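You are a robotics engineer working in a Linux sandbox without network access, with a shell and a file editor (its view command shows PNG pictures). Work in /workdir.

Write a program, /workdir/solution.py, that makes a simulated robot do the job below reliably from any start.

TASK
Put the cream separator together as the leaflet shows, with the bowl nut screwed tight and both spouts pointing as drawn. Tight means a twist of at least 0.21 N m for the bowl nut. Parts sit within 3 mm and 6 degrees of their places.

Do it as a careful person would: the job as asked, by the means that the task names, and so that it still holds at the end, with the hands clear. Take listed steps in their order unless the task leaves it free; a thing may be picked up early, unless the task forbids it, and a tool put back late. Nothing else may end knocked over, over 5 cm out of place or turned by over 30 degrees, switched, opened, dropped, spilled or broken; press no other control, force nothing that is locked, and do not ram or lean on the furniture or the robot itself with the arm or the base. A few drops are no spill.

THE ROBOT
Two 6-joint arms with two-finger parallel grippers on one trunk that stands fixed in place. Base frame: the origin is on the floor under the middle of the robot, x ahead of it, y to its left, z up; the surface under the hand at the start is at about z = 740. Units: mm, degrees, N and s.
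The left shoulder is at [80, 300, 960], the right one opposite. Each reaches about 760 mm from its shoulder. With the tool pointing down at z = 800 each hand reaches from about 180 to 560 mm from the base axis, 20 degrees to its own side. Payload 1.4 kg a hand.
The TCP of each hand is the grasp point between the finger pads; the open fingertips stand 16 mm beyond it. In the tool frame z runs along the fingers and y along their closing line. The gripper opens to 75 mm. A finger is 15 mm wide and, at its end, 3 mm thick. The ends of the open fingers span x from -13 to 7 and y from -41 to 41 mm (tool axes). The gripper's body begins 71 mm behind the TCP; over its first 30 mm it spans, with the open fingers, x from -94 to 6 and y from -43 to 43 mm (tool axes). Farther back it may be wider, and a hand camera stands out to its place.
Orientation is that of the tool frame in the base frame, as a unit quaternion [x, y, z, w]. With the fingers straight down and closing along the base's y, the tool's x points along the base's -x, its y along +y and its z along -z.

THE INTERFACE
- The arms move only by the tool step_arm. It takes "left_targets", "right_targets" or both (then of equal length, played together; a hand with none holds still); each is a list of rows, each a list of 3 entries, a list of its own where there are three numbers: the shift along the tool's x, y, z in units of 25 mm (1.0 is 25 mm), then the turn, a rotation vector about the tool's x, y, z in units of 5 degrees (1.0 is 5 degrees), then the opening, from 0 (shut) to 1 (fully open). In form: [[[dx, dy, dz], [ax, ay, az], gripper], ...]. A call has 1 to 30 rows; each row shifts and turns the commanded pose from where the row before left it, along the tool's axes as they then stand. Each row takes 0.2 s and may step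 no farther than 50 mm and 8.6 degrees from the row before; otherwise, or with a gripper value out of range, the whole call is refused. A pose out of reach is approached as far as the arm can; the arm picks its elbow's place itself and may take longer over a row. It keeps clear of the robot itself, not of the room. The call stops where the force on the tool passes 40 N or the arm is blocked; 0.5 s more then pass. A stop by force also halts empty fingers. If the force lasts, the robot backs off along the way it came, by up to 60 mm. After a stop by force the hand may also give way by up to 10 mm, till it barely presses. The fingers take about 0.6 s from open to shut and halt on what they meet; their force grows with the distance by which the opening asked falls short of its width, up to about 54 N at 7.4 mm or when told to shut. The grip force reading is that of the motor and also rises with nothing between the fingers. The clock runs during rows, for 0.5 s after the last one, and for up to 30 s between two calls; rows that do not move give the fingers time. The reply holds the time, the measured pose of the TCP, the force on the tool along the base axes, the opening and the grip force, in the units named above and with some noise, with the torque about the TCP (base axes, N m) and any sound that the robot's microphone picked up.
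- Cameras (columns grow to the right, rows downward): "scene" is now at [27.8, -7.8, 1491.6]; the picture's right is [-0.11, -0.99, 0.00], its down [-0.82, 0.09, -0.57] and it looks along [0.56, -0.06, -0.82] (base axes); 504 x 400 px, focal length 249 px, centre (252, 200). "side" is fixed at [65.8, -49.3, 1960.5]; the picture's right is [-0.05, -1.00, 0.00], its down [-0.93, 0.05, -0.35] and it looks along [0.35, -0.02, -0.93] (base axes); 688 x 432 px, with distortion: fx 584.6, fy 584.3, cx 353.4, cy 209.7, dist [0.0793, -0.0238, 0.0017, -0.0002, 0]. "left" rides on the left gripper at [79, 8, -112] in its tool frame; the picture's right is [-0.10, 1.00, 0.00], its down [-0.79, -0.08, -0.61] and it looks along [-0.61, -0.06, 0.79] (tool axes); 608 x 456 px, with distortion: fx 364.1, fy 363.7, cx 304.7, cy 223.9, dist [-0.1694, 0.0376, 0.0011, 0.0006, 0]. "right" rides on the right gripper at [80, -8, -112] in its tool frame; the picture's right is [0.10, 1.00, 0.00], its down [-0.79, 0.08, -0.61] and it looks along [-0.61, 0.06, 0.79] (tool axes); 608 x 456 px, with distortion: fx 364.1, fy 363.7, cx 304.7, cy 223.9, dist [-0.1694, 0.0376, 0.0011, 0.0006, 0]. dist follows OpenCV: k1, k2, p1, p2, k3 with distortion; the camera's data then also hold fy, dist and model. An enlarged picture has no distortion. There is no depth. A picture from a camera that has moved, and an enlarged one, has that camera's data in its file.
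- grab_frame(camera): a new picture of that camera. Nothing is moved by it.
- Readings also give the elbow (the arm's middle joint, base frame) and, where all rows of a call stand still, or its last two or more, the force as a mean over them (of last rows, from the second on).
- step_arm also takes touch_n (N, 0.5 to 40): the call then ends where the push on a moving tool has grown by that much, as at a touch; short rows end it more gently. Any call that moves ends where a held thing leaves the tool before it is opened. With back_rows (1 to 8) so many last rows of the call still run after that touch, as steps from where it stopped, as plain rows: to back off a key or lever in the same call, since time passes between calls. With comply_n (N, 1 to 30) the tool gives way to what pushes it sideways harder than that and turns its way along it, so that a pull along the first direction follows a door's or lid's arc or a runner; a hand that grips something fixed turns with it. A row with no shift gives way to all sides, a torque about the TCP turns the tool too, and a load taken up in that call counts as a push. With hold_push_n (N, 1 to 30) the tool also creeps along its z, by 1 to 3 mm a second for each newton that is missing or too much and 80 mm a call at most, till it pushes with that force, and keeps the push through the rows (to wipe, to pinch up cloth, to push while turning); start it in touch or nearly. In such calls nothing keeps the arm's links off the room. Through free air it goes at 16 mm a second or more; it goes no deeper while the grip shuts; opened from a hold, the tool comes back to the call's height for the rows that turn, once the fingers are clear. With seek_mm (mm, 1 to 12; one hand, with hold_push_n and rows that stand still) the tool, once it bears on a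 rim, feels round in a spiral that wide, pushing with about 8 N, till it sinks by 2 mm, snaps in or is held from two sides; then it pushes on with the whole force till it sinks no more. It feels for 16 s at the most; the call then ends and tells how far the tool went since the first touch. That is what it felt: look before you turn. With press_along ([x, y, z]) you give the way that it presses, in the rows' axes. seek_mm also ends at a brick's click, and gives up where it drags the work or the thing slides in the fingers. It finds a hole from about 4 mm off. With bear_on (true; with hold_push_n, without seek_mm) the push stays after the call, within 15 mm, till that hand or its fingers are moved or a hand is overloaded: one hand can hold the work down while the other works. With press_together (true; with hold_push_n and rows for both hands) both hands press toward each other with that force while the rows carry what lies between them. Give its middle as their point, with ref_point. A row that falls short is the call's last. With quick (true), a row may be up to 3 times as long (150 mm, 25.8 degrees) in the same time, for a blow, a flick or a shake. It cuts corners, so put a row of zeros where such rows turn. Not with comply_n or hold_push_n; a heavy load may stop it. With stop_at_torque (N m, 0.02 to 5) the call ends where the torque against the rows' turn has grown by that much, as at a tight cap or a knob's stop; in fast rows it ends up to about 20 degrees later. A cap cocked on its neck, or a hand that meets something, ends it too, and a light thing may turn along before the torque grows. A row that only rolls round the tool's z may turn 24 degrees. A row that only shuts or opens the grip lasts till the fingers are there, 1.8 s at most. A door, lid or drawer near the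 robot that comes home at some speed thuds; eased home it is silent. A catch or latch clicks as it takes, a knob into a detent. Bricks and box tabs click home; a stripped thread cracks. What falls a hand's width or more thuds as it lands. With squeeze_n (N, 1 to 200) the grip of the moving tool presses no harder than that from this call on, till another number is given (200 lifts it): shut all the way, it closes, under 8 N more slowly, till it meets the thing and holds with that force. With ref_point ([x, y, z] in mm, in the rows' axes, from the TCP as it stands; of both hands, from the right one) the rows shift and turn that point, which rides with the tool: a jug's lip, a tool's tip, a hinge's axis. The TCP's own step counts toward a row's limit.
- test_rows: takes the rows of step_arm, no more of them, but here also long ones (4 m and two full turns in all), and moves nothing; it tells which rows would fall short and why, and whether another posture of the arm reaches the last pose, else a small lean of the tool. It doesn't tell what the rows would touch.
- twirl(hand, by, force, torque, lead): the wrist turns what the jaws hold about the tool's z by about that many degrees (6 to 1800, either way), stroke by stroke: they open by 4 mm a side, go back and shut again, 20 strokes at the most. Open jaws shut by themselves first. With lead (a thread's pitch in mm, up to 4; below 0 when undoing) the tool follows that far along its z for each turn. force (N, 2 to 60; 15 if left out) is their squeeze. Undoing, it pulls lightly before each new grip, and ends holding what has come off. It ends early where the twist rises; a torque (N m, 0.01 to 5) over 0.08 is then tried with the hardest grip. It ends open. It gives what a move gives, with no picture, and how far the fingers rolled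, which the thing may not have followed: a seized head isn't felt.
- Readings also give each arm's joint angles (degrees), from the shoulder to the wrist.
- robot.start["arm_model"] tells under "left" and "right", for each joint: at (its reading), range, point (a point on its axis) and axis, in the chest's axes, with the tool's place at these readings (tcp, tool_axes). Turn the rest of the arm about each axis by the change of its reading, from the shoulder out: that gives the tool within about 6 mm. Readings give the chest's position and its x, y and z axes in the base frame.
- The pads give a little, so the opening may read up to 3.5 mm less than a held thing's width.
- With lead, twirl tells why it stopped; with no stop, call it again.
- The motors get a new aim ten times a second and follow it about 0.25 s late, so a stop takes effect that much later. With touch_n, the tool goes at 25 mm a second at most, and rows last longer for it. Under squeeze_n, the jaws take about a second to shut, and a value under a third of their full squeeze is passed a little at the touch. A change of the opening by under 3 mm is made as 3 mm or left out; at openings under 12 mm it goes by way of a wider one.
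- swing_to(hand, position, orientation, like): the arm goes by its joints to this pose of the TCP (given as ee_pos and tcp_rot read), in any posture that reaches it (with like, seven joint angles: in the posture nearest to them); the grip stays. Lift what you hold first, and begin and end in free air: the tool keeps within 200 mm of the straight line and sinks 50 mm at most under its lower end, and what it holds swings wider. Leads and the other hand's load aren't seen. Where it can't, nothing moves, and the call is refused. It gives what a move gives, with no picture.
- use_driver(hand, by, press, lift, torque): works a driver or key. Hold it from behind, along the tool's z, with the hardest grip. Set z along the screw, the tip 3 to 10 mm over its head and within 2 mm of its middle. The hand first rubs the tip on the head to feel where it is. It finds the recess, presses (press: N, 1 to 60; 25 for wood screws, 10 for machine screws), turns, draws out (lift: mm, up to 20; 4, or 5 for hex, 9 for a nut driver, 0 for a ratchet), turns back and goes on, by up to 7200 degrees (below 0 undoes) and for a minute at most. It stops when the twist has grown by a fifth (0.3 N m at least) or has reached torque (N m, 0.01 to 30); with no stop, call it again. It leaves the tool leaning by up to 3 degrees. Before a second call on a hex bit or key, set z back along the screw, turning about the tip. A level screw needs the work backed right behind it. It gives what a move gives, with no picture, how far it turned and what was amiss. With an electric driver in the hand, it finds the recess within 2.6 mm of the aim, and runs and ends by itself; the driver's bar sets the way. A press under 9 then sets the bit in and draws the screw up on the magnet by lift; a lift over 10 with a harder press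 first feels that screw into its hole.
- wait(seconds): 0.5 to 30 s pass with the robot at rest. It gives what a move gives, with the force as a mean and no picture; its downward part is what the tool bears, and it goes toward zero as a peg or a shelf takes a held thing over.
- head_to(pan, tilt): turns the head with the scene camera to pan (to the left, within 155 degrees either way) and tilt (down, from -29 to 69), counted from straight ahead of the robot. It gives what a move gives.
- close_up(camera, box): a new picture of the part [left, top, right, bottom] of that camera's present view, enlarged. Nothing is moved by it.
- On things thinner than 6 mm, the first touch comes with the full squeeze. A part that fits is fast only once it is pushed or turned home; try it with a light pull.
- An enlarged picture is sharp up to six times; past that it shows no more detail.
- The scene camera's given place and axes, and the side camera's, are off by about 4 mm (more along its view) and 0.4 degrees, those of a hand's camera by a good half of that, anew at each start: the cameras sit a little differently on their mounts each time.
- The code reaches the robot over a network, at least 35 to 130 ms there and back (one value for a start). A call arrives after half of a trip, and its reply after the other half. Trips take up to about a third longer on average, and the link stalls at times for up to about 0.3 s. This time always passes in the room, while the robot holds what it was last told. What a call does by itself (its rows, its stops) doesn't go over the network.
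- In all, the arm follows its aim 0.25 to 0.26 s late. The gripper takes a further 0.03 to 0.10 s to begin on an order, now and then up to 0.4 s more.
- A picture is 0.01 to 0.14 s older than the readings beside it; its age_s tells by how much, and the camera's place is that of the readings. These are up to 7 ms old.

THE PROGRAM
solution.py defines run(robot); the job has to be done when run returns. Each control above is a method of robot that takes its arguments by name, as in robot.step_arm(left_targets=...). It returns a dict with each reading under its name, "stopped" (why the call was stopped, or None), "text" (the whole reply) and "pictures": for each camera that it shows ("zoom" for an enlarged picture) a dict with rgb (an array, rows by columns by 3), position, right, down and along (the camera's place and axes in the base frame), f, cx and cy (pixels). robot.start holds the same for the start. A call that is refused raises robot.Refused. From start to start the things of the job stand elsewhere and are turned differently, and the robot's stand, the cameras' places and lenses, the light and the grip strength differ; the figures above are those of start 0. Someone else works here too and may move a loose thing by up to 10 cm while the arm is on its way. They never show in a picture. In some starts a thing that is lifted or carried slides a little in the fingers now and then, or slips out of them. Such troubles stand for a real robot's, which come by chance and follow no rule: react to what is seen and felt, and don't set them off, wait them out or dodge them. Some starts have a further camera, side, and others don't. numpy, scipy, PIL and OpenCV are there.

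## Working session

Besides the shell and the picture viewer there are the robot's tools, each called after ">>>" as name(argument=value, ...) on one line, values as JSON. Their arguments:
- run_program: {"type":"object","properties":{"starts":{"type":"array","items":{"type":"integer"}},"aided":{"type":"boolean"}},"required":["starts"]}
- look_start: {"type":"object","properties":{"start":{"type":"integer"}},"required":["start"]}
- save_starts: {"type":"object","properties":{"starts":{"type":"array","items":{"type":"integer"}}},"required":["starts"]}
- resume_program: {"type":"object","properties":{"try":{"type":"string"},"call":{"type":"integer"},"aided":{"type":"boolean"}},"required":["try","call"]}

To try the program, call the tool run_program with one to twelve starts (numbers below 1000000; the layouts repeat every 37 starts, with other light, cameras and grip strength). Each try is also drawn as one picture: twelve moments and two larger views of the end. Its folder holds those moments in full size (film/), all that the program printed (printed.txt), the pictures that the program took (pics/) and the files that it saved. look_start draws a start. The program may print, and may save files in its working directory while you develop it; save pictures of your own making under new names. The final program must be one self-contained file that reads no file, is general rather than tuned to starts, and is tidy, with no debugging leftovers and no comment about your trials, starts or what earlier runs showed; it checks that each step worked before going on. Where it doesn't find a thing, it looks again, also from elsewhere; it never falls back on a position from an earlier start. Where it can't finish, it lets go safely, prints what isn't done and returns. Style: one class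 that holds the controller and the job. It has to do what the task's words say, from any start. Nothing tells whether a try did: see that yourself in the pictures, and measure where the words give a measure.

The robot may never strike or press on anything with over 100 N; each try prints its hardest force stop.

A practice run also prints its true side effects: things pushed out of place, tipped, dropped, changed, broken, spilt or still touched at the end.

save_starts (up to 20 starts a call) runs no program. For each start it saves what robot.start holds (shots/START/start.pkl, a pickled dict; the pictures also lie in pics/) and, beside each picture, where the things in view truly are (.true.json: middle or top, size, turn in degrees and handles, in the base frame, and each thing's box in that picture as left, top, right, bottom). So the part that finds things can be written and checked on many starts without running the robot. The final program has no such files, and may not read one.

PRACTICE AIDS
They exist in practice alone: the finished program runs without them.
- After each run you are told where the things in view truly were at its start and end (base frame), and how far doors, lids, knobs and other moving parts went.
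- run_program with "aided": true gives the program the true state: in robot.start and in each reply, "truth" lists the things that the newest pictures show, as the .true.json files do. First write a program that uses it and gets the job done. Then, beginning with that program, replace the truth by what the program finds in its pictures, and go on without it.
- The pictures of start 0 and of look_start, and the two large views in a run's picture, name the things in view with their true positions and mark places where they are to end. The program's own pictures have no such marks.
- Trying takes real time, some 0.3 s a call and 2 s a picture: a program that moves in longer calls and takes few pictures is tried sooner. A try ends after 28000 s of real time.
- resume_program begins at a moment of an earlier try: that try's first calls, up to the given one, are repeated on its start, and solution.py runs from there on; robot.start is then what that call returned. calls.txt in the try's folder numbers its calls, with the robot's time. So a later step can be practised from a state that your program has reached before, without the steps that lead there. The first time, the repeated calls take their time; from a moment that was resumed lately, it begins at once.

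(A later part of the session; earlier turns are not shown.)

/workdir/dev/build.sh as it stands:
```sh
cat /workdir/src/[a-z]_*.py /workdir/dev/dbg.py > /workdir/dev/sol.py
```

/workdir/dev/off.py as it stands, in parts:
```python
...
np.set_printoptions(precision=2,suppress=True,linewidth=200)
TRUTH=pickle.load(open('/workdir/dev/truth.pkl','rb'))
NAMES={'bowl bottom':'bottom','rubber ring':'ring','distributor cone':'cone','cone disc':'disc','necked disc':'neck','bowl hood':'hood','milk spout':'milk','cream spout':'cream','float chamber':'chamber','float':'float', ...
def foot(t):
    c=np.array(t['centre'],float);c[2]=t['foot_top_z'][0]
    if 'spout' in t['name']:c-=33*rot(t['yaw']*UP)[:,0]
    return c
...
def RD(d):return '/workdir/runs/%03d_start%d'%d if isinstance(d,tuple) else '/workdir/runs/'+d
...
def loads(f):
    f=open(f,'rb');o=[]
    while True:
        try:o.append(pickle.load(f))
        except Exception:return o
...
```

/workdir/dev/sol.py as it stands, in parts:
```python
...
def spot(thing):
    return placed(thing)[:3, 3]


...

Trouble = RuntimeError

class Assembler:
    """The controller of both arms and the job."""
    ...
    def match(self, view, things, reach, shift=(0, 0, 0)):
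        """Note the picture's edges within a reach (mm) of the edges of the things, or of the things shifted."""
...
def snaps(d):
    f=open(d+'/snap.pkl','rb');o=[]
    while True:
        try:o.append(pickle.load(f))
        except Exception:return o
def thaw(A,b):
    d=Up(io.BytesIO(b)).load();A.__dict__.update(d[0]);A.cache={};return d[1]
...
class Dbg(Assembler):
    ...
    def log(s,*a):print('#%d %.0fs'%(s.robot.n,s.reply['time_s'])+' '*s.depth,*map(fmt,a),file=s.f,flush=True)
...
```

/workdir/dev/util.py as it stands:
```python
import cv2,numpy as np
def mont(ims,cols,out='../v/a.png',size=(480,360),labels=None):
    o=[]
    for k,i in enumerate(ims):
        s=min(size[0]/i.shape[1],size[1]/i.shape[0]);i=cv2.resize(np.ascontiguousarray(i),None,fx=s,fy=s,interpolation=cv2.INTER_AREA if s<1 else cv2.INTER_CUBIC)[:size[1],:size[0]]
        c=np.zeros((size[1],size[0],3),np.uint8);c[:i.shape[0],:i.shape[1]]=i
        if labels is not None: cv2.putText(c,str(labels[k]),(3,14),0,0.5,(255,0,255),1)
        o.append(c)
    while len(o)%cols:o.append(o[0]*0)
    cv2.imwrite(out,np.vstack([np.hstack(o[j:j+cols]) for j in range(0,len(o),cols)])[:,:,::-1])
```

```bash
cd /workdir/runs; for s in 3 7 20 21 22 23 25 26; do echo == $s; grep '!!' 024_start$s/log.txt | cut -c1-130 | sed 's/  */ /g;s/RuntimeError//' | head -8; grep " stack " 024_start$s/log.txt | tail -1 | sed 's/  */ /g'; done; grep -v "TEXT\|work_f" 024_start23/log.txt | sed -n '/install milk/,/install plug/p' | cut -d' ' -f1,3- | sed 's/  */ /g;s/ T\[.*//' | grep -v "plan\|put_on\|align" | cut -c1-130 | head -120
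```

```text
== 3
#215 343s !! grip ('the fingers missed it')
#226 358s !! grip ('the fingers missed it')
#389 558s !! align ('a pose is out of reach')
#565 774s !! put_on ('stopped in row 10 (right hand): the held thing left the tool; the commanded pose is now the me
#598 834s !! grip ('it is not where it was expected')
#631 895s !! grip ('it is not where it was expected')
#675 982s !! plan ('there is no way to grip it')
#675 982s !! plan ('there is no way to grip it')
#645 902s stack [-0. -0. -0.1] [0.3 0.7 0.9]
== 7
#960 1255s stack [0. 0. 0.] [-0.1 0.1 0. ] mi [-0.6 0. ] -3.1 cr [-0.2 1.2] 0.3 ch [0.5 2.3] fl [0.1 0.7] ta [0.3 0.4] pl [-2. 0.5]
== 20
#469 638s !! grip ('stopped in row 3 (right hand): the held thing left the tool; the commanded pose is now the measu
#1061 1375s stack [0. 0. 0.] [-0. -0. 0.] mi [-1.2 -0.4] 0.9 cr [-2.1 -0.4] 0.6 ch [-2.5 -0.6] fl [-0.3 0.3] ta [-2.2 -0.2] pl [-4. 0.1]
== 21
#934 1270s stack [ 0. 0. -0.] [ 0. 0. -0.] mi [-0.6 0.7] -1.0 cr [-2.1 -0.2] 0.2 ch [-2.4 -1.1] fl [0.7 1. ] ta [-2.4 -1. ] pl [-3.2 -1.6]
== 22
#131 250s !! work_fingers ('stopped in row 1 (right hand): the held thing left the tool; the commanded pose is now 
#1001 1332s stack [-0. -0. 0.] [-0. 0. -0.] mi [-0.7 -0.5] 0.2 cr [-1.7 1.2] 0.6 ch [-1.9 -0.8] fl [-0.3 0.4] ta [-1.9 0.9] pl [-3.7 -1. ]
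== 23
#196 322s !! align ('it is not where it was expected')
#229 358s !! align ('stopped in row 3 (right hand): the held thing left the tool; the commanded pose is now the mea
#1201 1501s !! press_home ('stopped in row 5 (left hand): the arm was blocked; the commanded pose is now the measur
#1224 1531s !! press_home ('stopped in row 5 (right hand): the arm was blocked; the commanded pose is now the measu
#1234 1540s stack [-0.1 0. -0.1] [-0. -0.2 -0.2] mi [ 0.9 -0.1] -0.4 cr [1.5 1.3] 0.4 ch [ 2.7 -0.5] fl [ 0.3 -0.2] ta [0. 0.2] pl [ 1.7 -1.2]
== 25
#62 150s !! grip ('it is not where it was expected')
#153 247s !! grip ('it is not where it was expected')
#172 272s !! grip ('it is not where it was expected')
#191 296s !! grip ('it has been moved')
#195 301s !! grip ('it has been moved')
#199 310s !! grip ('it is not where it was expected')
#218 336s !! grip ('it is not where it was expected')
#243 375s !! grip ('it is not where it was expected')
#307 475s stack [-0.6 -1. 0.6] [ 1.2 -1.2 -0.3]
== 26
#80 183s !! put_on ('stopped in row 5 (right hand): the held thing left the tool; the commanded pose is now the meas
#500 676s !! grip ('it has been moved')
#1028 1336s stack [-0. -0. -0.] [ 0. -0. -0.1] mi [ 0.5 -1.1] -1.3 cr [0.5 1.6] -0.1 ch [ 1.4 -0.5] fl [ 0.7 -0.7] ta [1.6 0.9] pl [1.2 1.1]
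#879 install milk
#879 grip milk l t40 s1 h-40 y10 c10.0
#882 see milk pic883 0.64 [105.9 126.6 0.4] lean [ 0. -0.] d [-0. -0.7 0.4] 1 amiss 125.9
#883 settle 0 [0.3 0.7 0.1] [-0. 0.1 -0.3]
#888 settle 4 [-2.4 -0.2 -1.8] [-0.1 0.7 -0.1]
#892 see milk pic893 0.70 [ 91.4 129.5 8.4] lean [ 3.9 -0.9] d [ 0.4 -0.1 1.2] 1 amiss 125.8
#895 stack [-0.6 0.1 -0.5] [-0.7 0.8 0.4]
#895 see milk pic896 0.69 0.41 [ -5.3 3.4 201.3] lean [ 0.6 -0.4] d [ 0.4 -0.2 -0.3] 0 amiss 80.3
#902 settle 6 [-0.1 0.5 -1.7] [ 0.3 0.2 -0.3]
#905 stack [-0.8 -0.5 -1. ] [ 0.1 0. -0. ]
#905 see milk pic906 0.67 0.70 [ 0.6 -1.4 122. ] lean [-0.2 0.5] d [-0.3 0.1 -0.1] 1 amiss 80.9
#911 settle 6 [-0.1 0.9 0. ] [0. 0.2 0.2]
#911 lower milk [503.3 -19.1 845. ]
#912 at [ 0.6 -1.2 118.8] lean [-0.3 0.1] F[ 2.1 -1.7 0.4]
#913 at [ 0.3 -1.2 116.9] lean [-0.2 0.2] F[ 1.3 0.1 -0.7]
#914 at [ -0.1 -0.8 114.7] lean [-0.1 0.1] F[ 1. -0.9 0.2]
#915 at [ -1.1 0.2 110.6] lean [ 0.1 -0.1] F[ 0.8 -0.2 -0.8]
#916 at [ -0.2 -0.7 107.5] lean [ 0. -0.] F[-0.8 -0.6 1.5]
#917 at [ -0.4 -0.4 106.1] lean [ 0. -0.] F[-2. 0.8 3.2]
#918 at [ -0.1 -0.1 104.6] lean [-0.1 -0.1] F[-2.1 0.6 2.4]
#919 lower -> True
#919 let_go milk
#924 stack [1. 1.4 0.7] [-0. 0.2 0.1]
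#924 see milk pic925 0.62 0.71 [ -0.6 0.3 104.7] lean [0.4 0.1] amiss 80.3
#924 accept milk -> False
#924 grip milk r t40 s1 h0 y90 c3.4
#928 stack [-0.5 -0.1 -0.5] [-0.2 2. -0.2]
#928 see milk pic929 0.68 0.63 [ 0. 0.4 104.6] lean [ 0.2 -0.1] amiss 79.3
#930 settle 1 [ 0.8 -0. 0.9] [0.2 0.1 0. ]
#935 settle 4 [-3.2 -0.2 -2.1] [-0.3 0.7 0.2]
#939 see milk pic940 0.69 [ -6.4 -6.3 122.4] lean [1.9 0.4] d [ 1.1 -0.3 -0.6] 1 amiss 79.3
#941 stack [ 0.1 0.2 -0.1] [-0.5 1.3 -0.7]
#941 see milk pic942 0.67 0.69 [ -6.6 -5.1 121.5] lean [2.1 0.2] d [ 0.2 -0.1 -0.2] 1 amiss 78.6
#947 settle 5 [-0.6 -0. 1.2] [-0.1 -0.1 -0.3]
#949 stack [-0.1 -0.3 0.1] [ 1.5 -1.7 -0.3]
#949 see milk pic950 0.66 0.62 [ 1.3 -1.9 117.4] lean [ 0.2 -0.1] d [-0.7 -0.3 -0.1] 1 amiss 0.5
#954 settle 5 [0.2 0.5 0.9] [-0.1 0.2 0.1]
#954 lower milk [503.3 -19.1 845. ]
#955 at [ -0.6 -0.8 117.1] lean [ 0. -0.1] F[-0.1 -1.4 0.7]
#956 at [ -0.5 -0.3 113.1] lean [0.2 0.1] F[-0.3 -0.3 -1.5]
#957 at [ 1.9 1.6 111.3] lean [-0.3 -0.2] F[1.9 0.5 0.5]
#958 at [ -0. 0.3 107.1] lean [-0. -0.1] F[ 1.3 -0.3 -0.4]
#959 at [ 0.2 0.5 105.8] lean [-0.2 -0.2] F[ 0. -1.2 0.9]
#960 lower -> True
#960 let_go milk
#965 stack [ 0.1 0.1 -0. ] [-0.5 0.2 0.5]
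#965 see milk pic966 0.64 0.70 [ 0.1 0. 104.8] lean [-0. 0.3] amiss 0.1
#965 accept milk -> True
#965 install cream
#965 grip cream l t35 s1 h-20 y-90 c1.7
#968 see cream pic969 0.74 [-95.6 411.9 0. ] lean [0. 0.] d [ 0.5 -0.1 0. ] 1 amiss 17.6
#972 settle 3 [-0.2 0.3 0.8] [-0.2 -0. 0. ]
#979 settle 6 [-1. 0. -0.6] [ 0.1 0.5 -0.2]
#983 see cream pic984 0.61 [-103.1 409.7 18.6] lean [2.2 0.6] d [ 1.4 -0.3 -0.4] 1 amiss 17.8
#986 stack [-0.9 0.9 -1.1] [-0.6 1.1 0.7] mi [-0.3 0.2] -0.5
#986 see cream pic987 0.62 0.52 [ -0.8 3.1 200.9] lean [ 0.9 -0.8] d [ 0.4 -0.5 -0.5] 0 amiss 0.6
#988 settle 1 [ 0.1 -0.1 -0.5] [-0.1 0.2 0. ]
#991 stack [ 0.1 0.6 -0.2] [ 0.2 -0.3 -0.1] mi [-0. 0.2] -0.9
#991 see cream pic992 0.60 0.55 [ -0.8 0.7 170.2] lean [-0.4 -0.2] d [ 0.4 -0.1 -0.2] 0 amiss -0.1
#997 settle 6 [-0.2 0.2 -1.5] [ 0. 0. -0.2]
#997 lower cream [503.3 -19. 897. ]
#998 at [ -0.6 0.3 166.7] lean [ 0.3 -0.2] F[ 1.7 -1. -0.5]
#999 at [ -1.2 0.9 162.9] lean [ 0.5 -0.3] F[-1.6 0.1 -0.6]
#1000 at [ -0.7 0.9 156.6] lean [ 0.1 -0.3] F[ 2. -2.6 0.4]
#1001 lower -> True
#1001 let_go cream
#1006 stack [ 0.2 -0.5 1.1] [-0.1 0.2 0.1] mi [-1. -0.3] 0.0
#1006 see cream pic1007 0.64 0.59 [ -1. -0.5 156.9] lean [0. 0.] amiss 0.2
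#1006 accept cream -> True
#1006 install chamber
#1006 grip chamber r t35 s1 h70 y-20 c0.9
#1009 see chamber pic1010 0.60 [-178.8 159.5 -0.1] lean [-0. 0.] d [ 0.7 0. -0.1] 0
#1011 settle 1 [-0.7 -1.1 -0.4] [-0.4 0.4 -0. ]
#1014 settle 2 [ 0.3 -0.4 0. ] [0. 0. 0.2]
#1018 see chamber pic1019 0.53 [-182.3 152.6 19.7] lean [-0.4 1.8] d [-0.6 -2.6 0.6] 1
#1021 stack [-0.5 0.5 -1.2] [1. 0.2 0.6] mi [-0.9 0.4] -0.2 cr [-0.9 0.9] 0.2
#1021 see chamber pic1022 0.35 0.35 [ -2.8 1.2 209. ] lean [ 0.6 -0.4] d [ 0.3 -0.5 -0.7] 0
#1028 settle 6 [-0.3 -0.3 1.6] [ 0.2 -0.6 -0.4]
#1028 lower chamber [502.5 -19.1 924. ]
#1029 at [ -0.6 -1.2 190.2] lean [0.4 0.3] F[-0.2 -0.1 -2.1]
#1030 at [ -0.6 -1.2 188.4] lean [0.1 0.2] F[ 3.1 0.8 -1.2]
#1031 at [ -0.9 -1.2 186.1] lean [0.1 0.1] F[ 1. 1.4 -0.4]
#1032 at [ 0.7 0.2 184.6] lean [-0.3 -0.2] F[ 1.4 0. -0.2]
#1033 lower -> True
#1033 let_go chamber
#1038 stack [ 0. -0. -0.1] [-0.8 0.8 0.4] mi [-0.6 0.1] -0.7 cr [-0.5 0.8] 0.2
#1038 see chamber pic1039 0.41 0.49 [ 0.1 0.6 183.8] lean [0.1 0. ]
#1038 accept chamber -> True
#1038 install float
#1038 grip float l t40 s0 h-50 y10 c2.2
#1041 see float pic1042 0.58 [-36.8 173.2 0.2] lean [ 0. -0.] d [ 0.5 -0.9 0.2] 0
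#1043 settle 1 [-0.3 0.3 0.4] [-0.1 0.1 -0.1]
#1049 settle 5 [-1.9 0.8 -1.4] [0.2 0.5 0. ]
#1053 see float pic1054 0.59 [-48.9 176.1 16.6] lean [ 3.1 -1. ] d [ 0.3 -0.5 0.1] 0
#1056 stack [-0. 1. -0.9] [-0.5 0.7 0.5] mi [-0.4 -0.3] 0.1 cr [-0.3 0.4] 0.4 ch [ 0.4 -0.4]
#1056 see float pic1057 0.57 0.38 [ 1.7 4.3 242. ] lean [-0.2 -0.8] d [ 0.4 -0.2 -0.4] 0
#1061 settle 4 [ 0.3 0.5 -1.1] [ 0.3 0.3 -0.1]
#1064 stack [-0.6 -0.7 -0.2] [-0. 0.1 0.1] mi [-0.3 -0.1] 0.2 cr [0.5 0.2] 0.9 ch [ 0.4 -0.2]
#1064 see float pic1065 0.57 0.41 [ -0.8 -0.8 210.7] lean [-0.4 0.6] d [-0.1 0.2 0.3] 0
#1069 settle 5 [ 0.6 -0.3 1. ] [-0.2 -0.3 -0.3]
#1069 lower float [503.7 -19.2 933.8]
#1070 at [ -0.3 -0.2 202.3] lean [ 0.3 -0.1] F[ 2.4 -0.6 0. ]
#1071 at [ 0. -0.2 202.2] lean [ 0.2 -0. ] F[ 1.6 -0.3 -0.1]
#1072 at [ -0.9 0.5 193.8] lean [ 0.3 -0.1] F[-0.6 0.1 -0.3]
#1073 lower -> True
#1073 let_go float
#1078 stack [1.1 0.8 0.8] [ 0. -0. -0.] mi [-0.4 -0.1] 0.3 cr [0.1 0.2] 0.8 ch [ 0.5 -0.3]
#1078 see float pic1079 0.60 0.45 [ -0.3 0. 193.8] lean [ 0.1 -0.3]
#1078 accept float -> True
#1078 install tank
#1078 grip tank l t45 s1 h20 y-30 c2.1
#1080 see tank pic1081 0.50 [ 88. 399.4 0.1] lean [ 0. -0.] d [-0.5 -0.8 0.1] 0
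#1084 settle 3 [ 1. -0.8 1.4] [-0. 0. -0.4]
#1086 settle 1 [-0.1 0.5 0.7] [ 0.1 -0.1 -0.1]
#1090 see tank pic1091 0.41 [ 71.1 395.9 4.7] lean [ 3.8 -0.4] d [ 1. 1.1 -0.7] 1
#1093 stack [-0.3 0.8 -0.7] [-0.1 0.1 -0.2] mi [-0.3 -0.1] 0.1 cr [0.2 0.5] 0.7 ch [ 0.2 -0.5] fl [-0.7 -0.4]
#1093 see tank pic1094 0.56 0.22 [ 0.2 2.7 273. ] lean [-0.1 -1.2] d [ 2. -0.1 -1. ] 1
#1099 settle 5 [0.7 0.2 0.6] [ 0.1 -0. -0.1]
#1102 stack [ 0.1 -0.4 0.8] [ 0.1 -0.1 -0.2] mi [-0.3 -0.1] 0.1 cr [0.5 0.2] 0.8 ch [ 0.3 -0.3] fl [-0.4 -0.3]
#1102 see tank pic1103 0.52 0.40 [ -4.9 0.2 227.5] lean [-0.2 0.2] d [-3.3 0.3 -1.7] 1
```

```bash
cd /workdir/dev; cat > cups.py <<'E'
from off import *
import sys,re
def track(d,names=('milk spout','cream spout','float chamber','float','milk tank')):
    A=Assembler.__new__(Assembler);last={};o=[];thaw(A,snaps(RD(d))[0][2])
    ax=np.array([round(spot(A.base)[0]/50)*50,round((spot(A.base)[1]-30)/50)*50+30])
    ev=[(int(l.split()[0][1:]),' '.join(l.split()[2:4])) for l in open(RD(d)+'/log.txt') if re.match(r'#\d+ \d+s +(grip|align|lower|let_go|press_home|centre|aim)',l)]
    for m,tr,held in loads(RD(d)+'/truth.pkl'):
        ch=[]
        for t in tr or []:
            if t['name'] in names:
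                f=foot(t);p=np.r_[f[:2]-ax,t['yaw']*('spout' in t['name'])];k=t['name'].split()[0 if 'spout' in t['name'] else -1]
                if norm(p[:2])<10 and k not in held and norm(p-last.get(k,99))>.7:last[k]=p;ch.append('%s %s'%(k[:2],','.join('%.0f'%x for x in (p if p[2] else p[:2]))))
        if ch:o.append('#%d %s: '%(m,[e for n,e in ev if n<m][-1].replace(' right','').replace(' left',''))+'; '.join(ch))
    print(d,' | '.join(o))
for s in eval(sys.argv[2]):track((int(sys.argv[1]),s))
E
python cups.py 24 '(7,20,21,22,23,26)'; cd ../runs; grep -v "TEXT\|work_f" 024_start20/log.txt | sed -n '/lower tank/,$p' | cut -d' ' -f1,3- | sed 's/  */ /g;s/ T\[.*//' | grep -v "plan\|put_on\|align" | cut -c1-150
```

```text
(24, 7) #769 let_go milk: mi -0,0,93 | #805 let_go cream: cr -2,1,-89 | #836 let_go chamber: ch 0,0 | #871 let_go float: fl 0,0 | #910 let_go tank: cr -1,1,-89; ch 0,2; fl 1,1
(24, 20) #797 let_go milk: mi -1,0,91 | #827 let_go milk: mi 0,0,89 | #861 let_go cream: mi -1,0,89; cr -1,1,-90 | #888 let_go chamber: ch 0,0 | #925 let_go float: fl 0,-1 | #962 let_go tank: ch -1,0; fl -1,-1 | #976 grip tank: cr -2,-1,-90; ch -3,-1; fl -3,-2 | #994 let_go tank: ch -2,-1; fl -2,-3 | #1033 let_go plug: ch -3,-2
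(24, 21) #696 let_go milk: mi 0,-1,90 | #725 let_go cream: mi 0,0,90; cr 1,0,-90 | #755 let_go chamber: ch 2,0 | #795 let_go float: fl 2,1 | #830 let_go tank: cr 0,1,-90; ch -1,1; fl 0,2 | #845 grip tank: mi -1,-1,90; cr -2,-1,-90; ch -3,-1; fl -2,-1 | #864 let_go tank: ch -2,-2; fl -1,-2 | #907 let_go plug: fl -2,-2
(24, 22) #769 let_go milk: mi 1,-1,-154 | #808 let_go milk: mi 0,0,89 | #849 let_go cream: cr -0,-0,-91 | #878 let_go chamber: ch 0,0 | #908 let_go float: fl 1,0 | #954 let_go tank: mi -1,0,89; cr -1,1,-91; ch -2,0; fl 0,1 | #995 let_go plug: cr -2,-0,-92; fl -1,1
(24, 23) #923 let_go milk: mi -0,0,10 | #964 let_go milk: mi 0,0,90 | #1005 let_go cream: cr -1,-1,-90 | #1037 let_go chamber: ch 1,0 | #1077 let_go float: fl 0,0 | #1116 let_go tank: cr -1,0,-90; ch -1,2; fl -1,2 | #1184 let_go plug: ch -2,1; fl -3,1 | #1205 let_go plug: mi 1,-1,90; cr 1,-1,-90; ch 2,-2; fl 2,-3 | #1228 let_go plug: mi 1,0,90; cr 2,0,-90; ch 3,0; fl 4,-1
(24, 26) #834 let_go milk: mi 1,0,91 | #866 let_go cream: cr 0,0,-90 | #907 let_go chamber: ch 1,-1 | #942 let_go float: fl 2,0 | #982 let_go tank: cr 1,0,-90; ch 2,1; fl 3,1
#953 lower tank [454.7 -70.6 960. ]
#954 at [ -0.8 0.5 232.4] lean [ 0.2 -0.1] F[ 1.9 -0.5 0.3]
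#955 at [ -2.4 1.1 223.3] lean [ 0.7 -0.4] F[ 2.2 -1.4 -1.4]
#956 at [ -1.3 1. 221.4] lean [ 0.3 -0.3] F[ 1.9 -2.2 -1.3]
#957 at [ -0.2 -0.2 219.9] lean [ 0.2 -0.1] F[ 0.5 -0.5 -1.4]
#958 lower -> True
#958 let_go tank
#963 stack [ 1.6 -0.8 1.7] [-0.1 -0.2 -0.2] mi [-0.9 -0.6] 2.6 cr [-1.5 -0.4] 1.0 ch [-1.1 0.8] fl [-0.3 0.3]
#963 see tank pic964 0.47 0.54 [ -0.6 -2.4 219.8] lean [0.1 0.2]
#963 accept tank -> False
#963 grip tank r t35 s-1 h10 y-30 c0.8
#967 stack [-1.4 -1.3 0.9] [-0. 0. 0.] mi [ 0.2 -0.1] 1.8 cr [-1. 1.4] -0.1 ch [-1.1 1.1] fl [-0.3 0.3]
#967 see tank pic968 0.45 0.48 [ -3.3 0.8 220.3] lean [0.3 0. ]
#969 settle 1 [-0.1 -0.5 -0.8] [0.2 0.3 0. ]
#972 settle 2 [ 0.3 -0.6 0.4] [-0. -0.1 0.2]
#976 see tank pic977 0.53 [ -8.6 -5.1 235.2] lean [1.5 1.9] d [ 4. -1.8 -2.5] 2
#978 stack [ 0.6 0.5 -0.2] [ 0.3 -0. 0.2] mi [ 0.2 -0.2] 1.6 cr [-1.7 1. ] -0.5 ch [-2. -1.1] fl [-1.8 -0.2]
#978 see tank pic979 0.53 0.51 [-10.4 -6.7 235. ] lean [1.7 2.2] d [-2.1 -1.6 -0.4] 1
#981 settle 2 [-0.3 0.2 0.4] [ 0.1 0.2 -0. ]
#983 stack [-0.1 -0.1 0.2] [0.3 0.9 0.9] mi [-0. -0.3] 1.6 cr [-1.5 0.8] 0.1 ch [-2.7 -0. ] fl [-2.1 0.1]
#983 see tank pic984 0.48 0.59 [ -1. 0.8 234.2] lean [-0.2 -0.2] d [ 0. 0.6 -0.3] 0
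#984 settle 1 [0.3 0. 0.2] [-0.2 0. 0.1]
#984 lower tank [453. -71. 960.]
#985 at [ -2.2 -0. 233.8] lean [-0.1 -0.2] F[ 1.7 0.9 -0.1]
#986 at [ -1.1 0.1 231.9] lean [-0.2 -0.2] F[ 2.2 1.4 -0.3]
#987 at [ -1.5 0.1 227. ] lean [ 0. -0.1] F[2.8 0.9 0.2]
#988 at [ -1. 0.2 223.1] lean [ 0.1 -0.1] F[1. 0.6 0.1]
#989 at [ -1.2 0.3 220. ] lean [-0.2 -0.1] F[1.1 0.4 0.4]
#990 lower -> True
#990 let_go tank
#995 stack [-0. -0.1 -0. ] [-0.3 -0. -0.1] mi [-0. -0.3] 1.5 cr [-1.6 0.5] 0.0 ch [-1.9 0.2] fl [-0.3 0.3]
#995 see tank pic996 0.44 0.50 [ -2.4 -0.4 220.2] lean [ 0.2 -0.1]
#995 accept tank -> True
#995 install plug
#995 grip plug r t40 s0 h-70 y100 c2.1
#997 see plug pic998 0.68 [-147.9 -321.2 16. ] lean [-0. -0.] d [0.1 0.1 0. ] 0
#998 settle 0 [ 0.5 0.4 -0. ] [-0. -0.1 0.2]
#999 settle 0 [-0.5 0.2 -0.7] [-0. -0.1 0.2]
#1003 see plug pic1004 0.62 [-148.5 -320. 44.6] lean [ 0.1 -1.8] d [ 0.2 1.3 -0.2] 2
#1006 stack [0.1 0.1 0. ] [0.2 0.2 0.6] mi [ 0.1 -0.2] 1.5 cr [-1.4 0.5] -0.1 ch [-1.7 0.3] fl [-0.3 0.3] ta [-1.9 -0.1]
#1006 see plug pic1007 0.54 0.59 [ 1.3 -5.1 270.9] lean [-0.8 0.2] d [ 1.9 0.8 -0.8] 1
#1011 settle 4 [ 0.4 -0.3 1. ] [ 0.1 0. -0.4]
#1013 stack [0.1 0.2 0. ] [-0.6 0.2 -0.2] mi [ 0.1 -0.2] 1.5 cr [-1.7 0.4] -0.1 ch [-1.8 0.3] fl [-0.3 0.3] ta [-2. -0.9]
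#1013 see plug pic1014 0.50 0.57 [ -1.6 -0.8 259. ] lean [0.1 0.3] d [ 0.4 -0.5 0.2] 0
#1016 settle 3 [0. 0. 0.3] [ 0.1 -0.2 0.1]
#1016 lower plug [453.9 -71.6 980. ]
#1017 at [ -0.9 -0.5 252.3] lean [-0.2 -0.1] F[1.7 0.8 1.8]
#1018 at [ -1.6 -0.8 249.7] lean [-0.1 -0.1] F[0.8 1.6 0.6]
#1019 at [ -0.9 -0.5 249.3] lean [-0.2 -0.1] F[1.1 0.5 0.5]
#1020 at [ -1.6 0.7 246.5] lean [ 0. -0.3] F[ 0. -0.6 0.8]
#1021 at [ -1.2 -0.8 241.1] lean [0.1 0.1] F[1.6 1.2 0.8]
#1022 lower -> True
#1022 press_home plug 24
#1024 push [ -2.2 -0.4 239. ] lean [-0.6 -0.6] F[-0.3 0.2 8.6]
#1025 push [ -5.8 -2.4 226.2] lean [1.1 0.3] F[ 0.7 1. 11.5]
#1026 push [ -8. -3.4 222.7] lean [1.6 0.6] F[ 0.9 1. 17.8]
#1027 push [ -9.2 -4. 217.7] lean [2.4 1.1] F[-0.4 1. 19.6]
#1028 push [ -5. -2.3 226. ] lean [0.9 0.4] F[ 0.5 1.3 12.8]
#1029 push [ -3.6 -1.9 229.6] lean [0.4 0.2] F[0.3 0.3 0.9]
#1029 let_go plug
#1034 stack [0.2 0.1 0.1] [-0.1 0.4 0.4] mi [-0. -0.2] 1.5 cr [-1.8 0.4] -0.1 ch [-2.2 -0. ] fl [-0.3 0.3] ta [-2.7 -1.3]
#1034 see plug pic1035 0.40 0.67 [ -4. -2.5 229.8] lean [0.2 0.5]
#1034 accept plug -> False
#1034 grip plug r t40 s0 h30 y100 c1.4
#1037 stack [ 0. -0. 0.] [0.3 0.6 0.3] mi [-0. -0.2] 1.6 cr [-1.6 0.4] -0.1 ch [-2.3 0.2] fl [-0.3 0.3] ta [-3.1 -1.1]
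#1037 see plug pic1038 0.40 0.67 [ -3.9 -1.6 229.9] lean [0.1 0.4]
#1039 settle 1 [-0.3 -0.4 0.1] [-0. -0.2 -0. ]
#1042 settle 2 [-0.4 -0.3 0.4] [ 0.1 0.1 -0.2]
#1044 press_home plug 28
#1046 push [ -5.1 -1.6 228. ] lean [0.1 0.6] F[ 1. -1.2 9.9]
#1047 push [ -7.8 -2.7 225.5] lean [0.4 0.8] F[-0.6 -1.3 12.2]
#1048 push [-10.3 -3.8 221.9] lean [1.1 1.1] F[ 1. 0.2 19.2]
#1049 push [-10.8 -4. 216.6] lean [1.7 1.5] F[ 3.2 0.4 24.8]
#1050 push [ -7.6 -2.9 225.4] lean [0.6 0.9] F[-0.6 0. 10.6]
#1051 push [ -3.7 -1.6 229.6] lean [-0.3 0.5] F[ 0.1 0. -0.8]
#1051 let_go plug
#1056 stack [0. 0. 0.] [-0.2 -0.2 -0.2] mi [-0. -0.3] 1.6 cr [-1.5 0.5] -0.1 ch [-2.3 0.1] fl [-0.3 0.3] ta [-3.2 -1.1]
#1056 see plug pic1057 0.44 0.68 [ -3.9 -1.5 229.9] lean [-0.1 0.7]
#1056 accept plug -> True
#1059 stack [-0.2 -0.1 0.1] [-0.2 0.5 0.1] mi [-1. -0.4] 2.2 cr [-1.7 0.1] 0.6 ch [-2.4 -0.1] fl [-0.3 0.3] ta [-3. 0.6] pl [-3.8 -0. ]
#1061 stack [0. 0. 0.] [-0. -0. 0.] mi [-1.2 -0.4] 0.9 cr [-2.1 -0.4] 0.6 ch [-2.5 -0.6] fl [-0.3 0.3] ta [-2.2 -0.2] pl [-4. 0.1]
```

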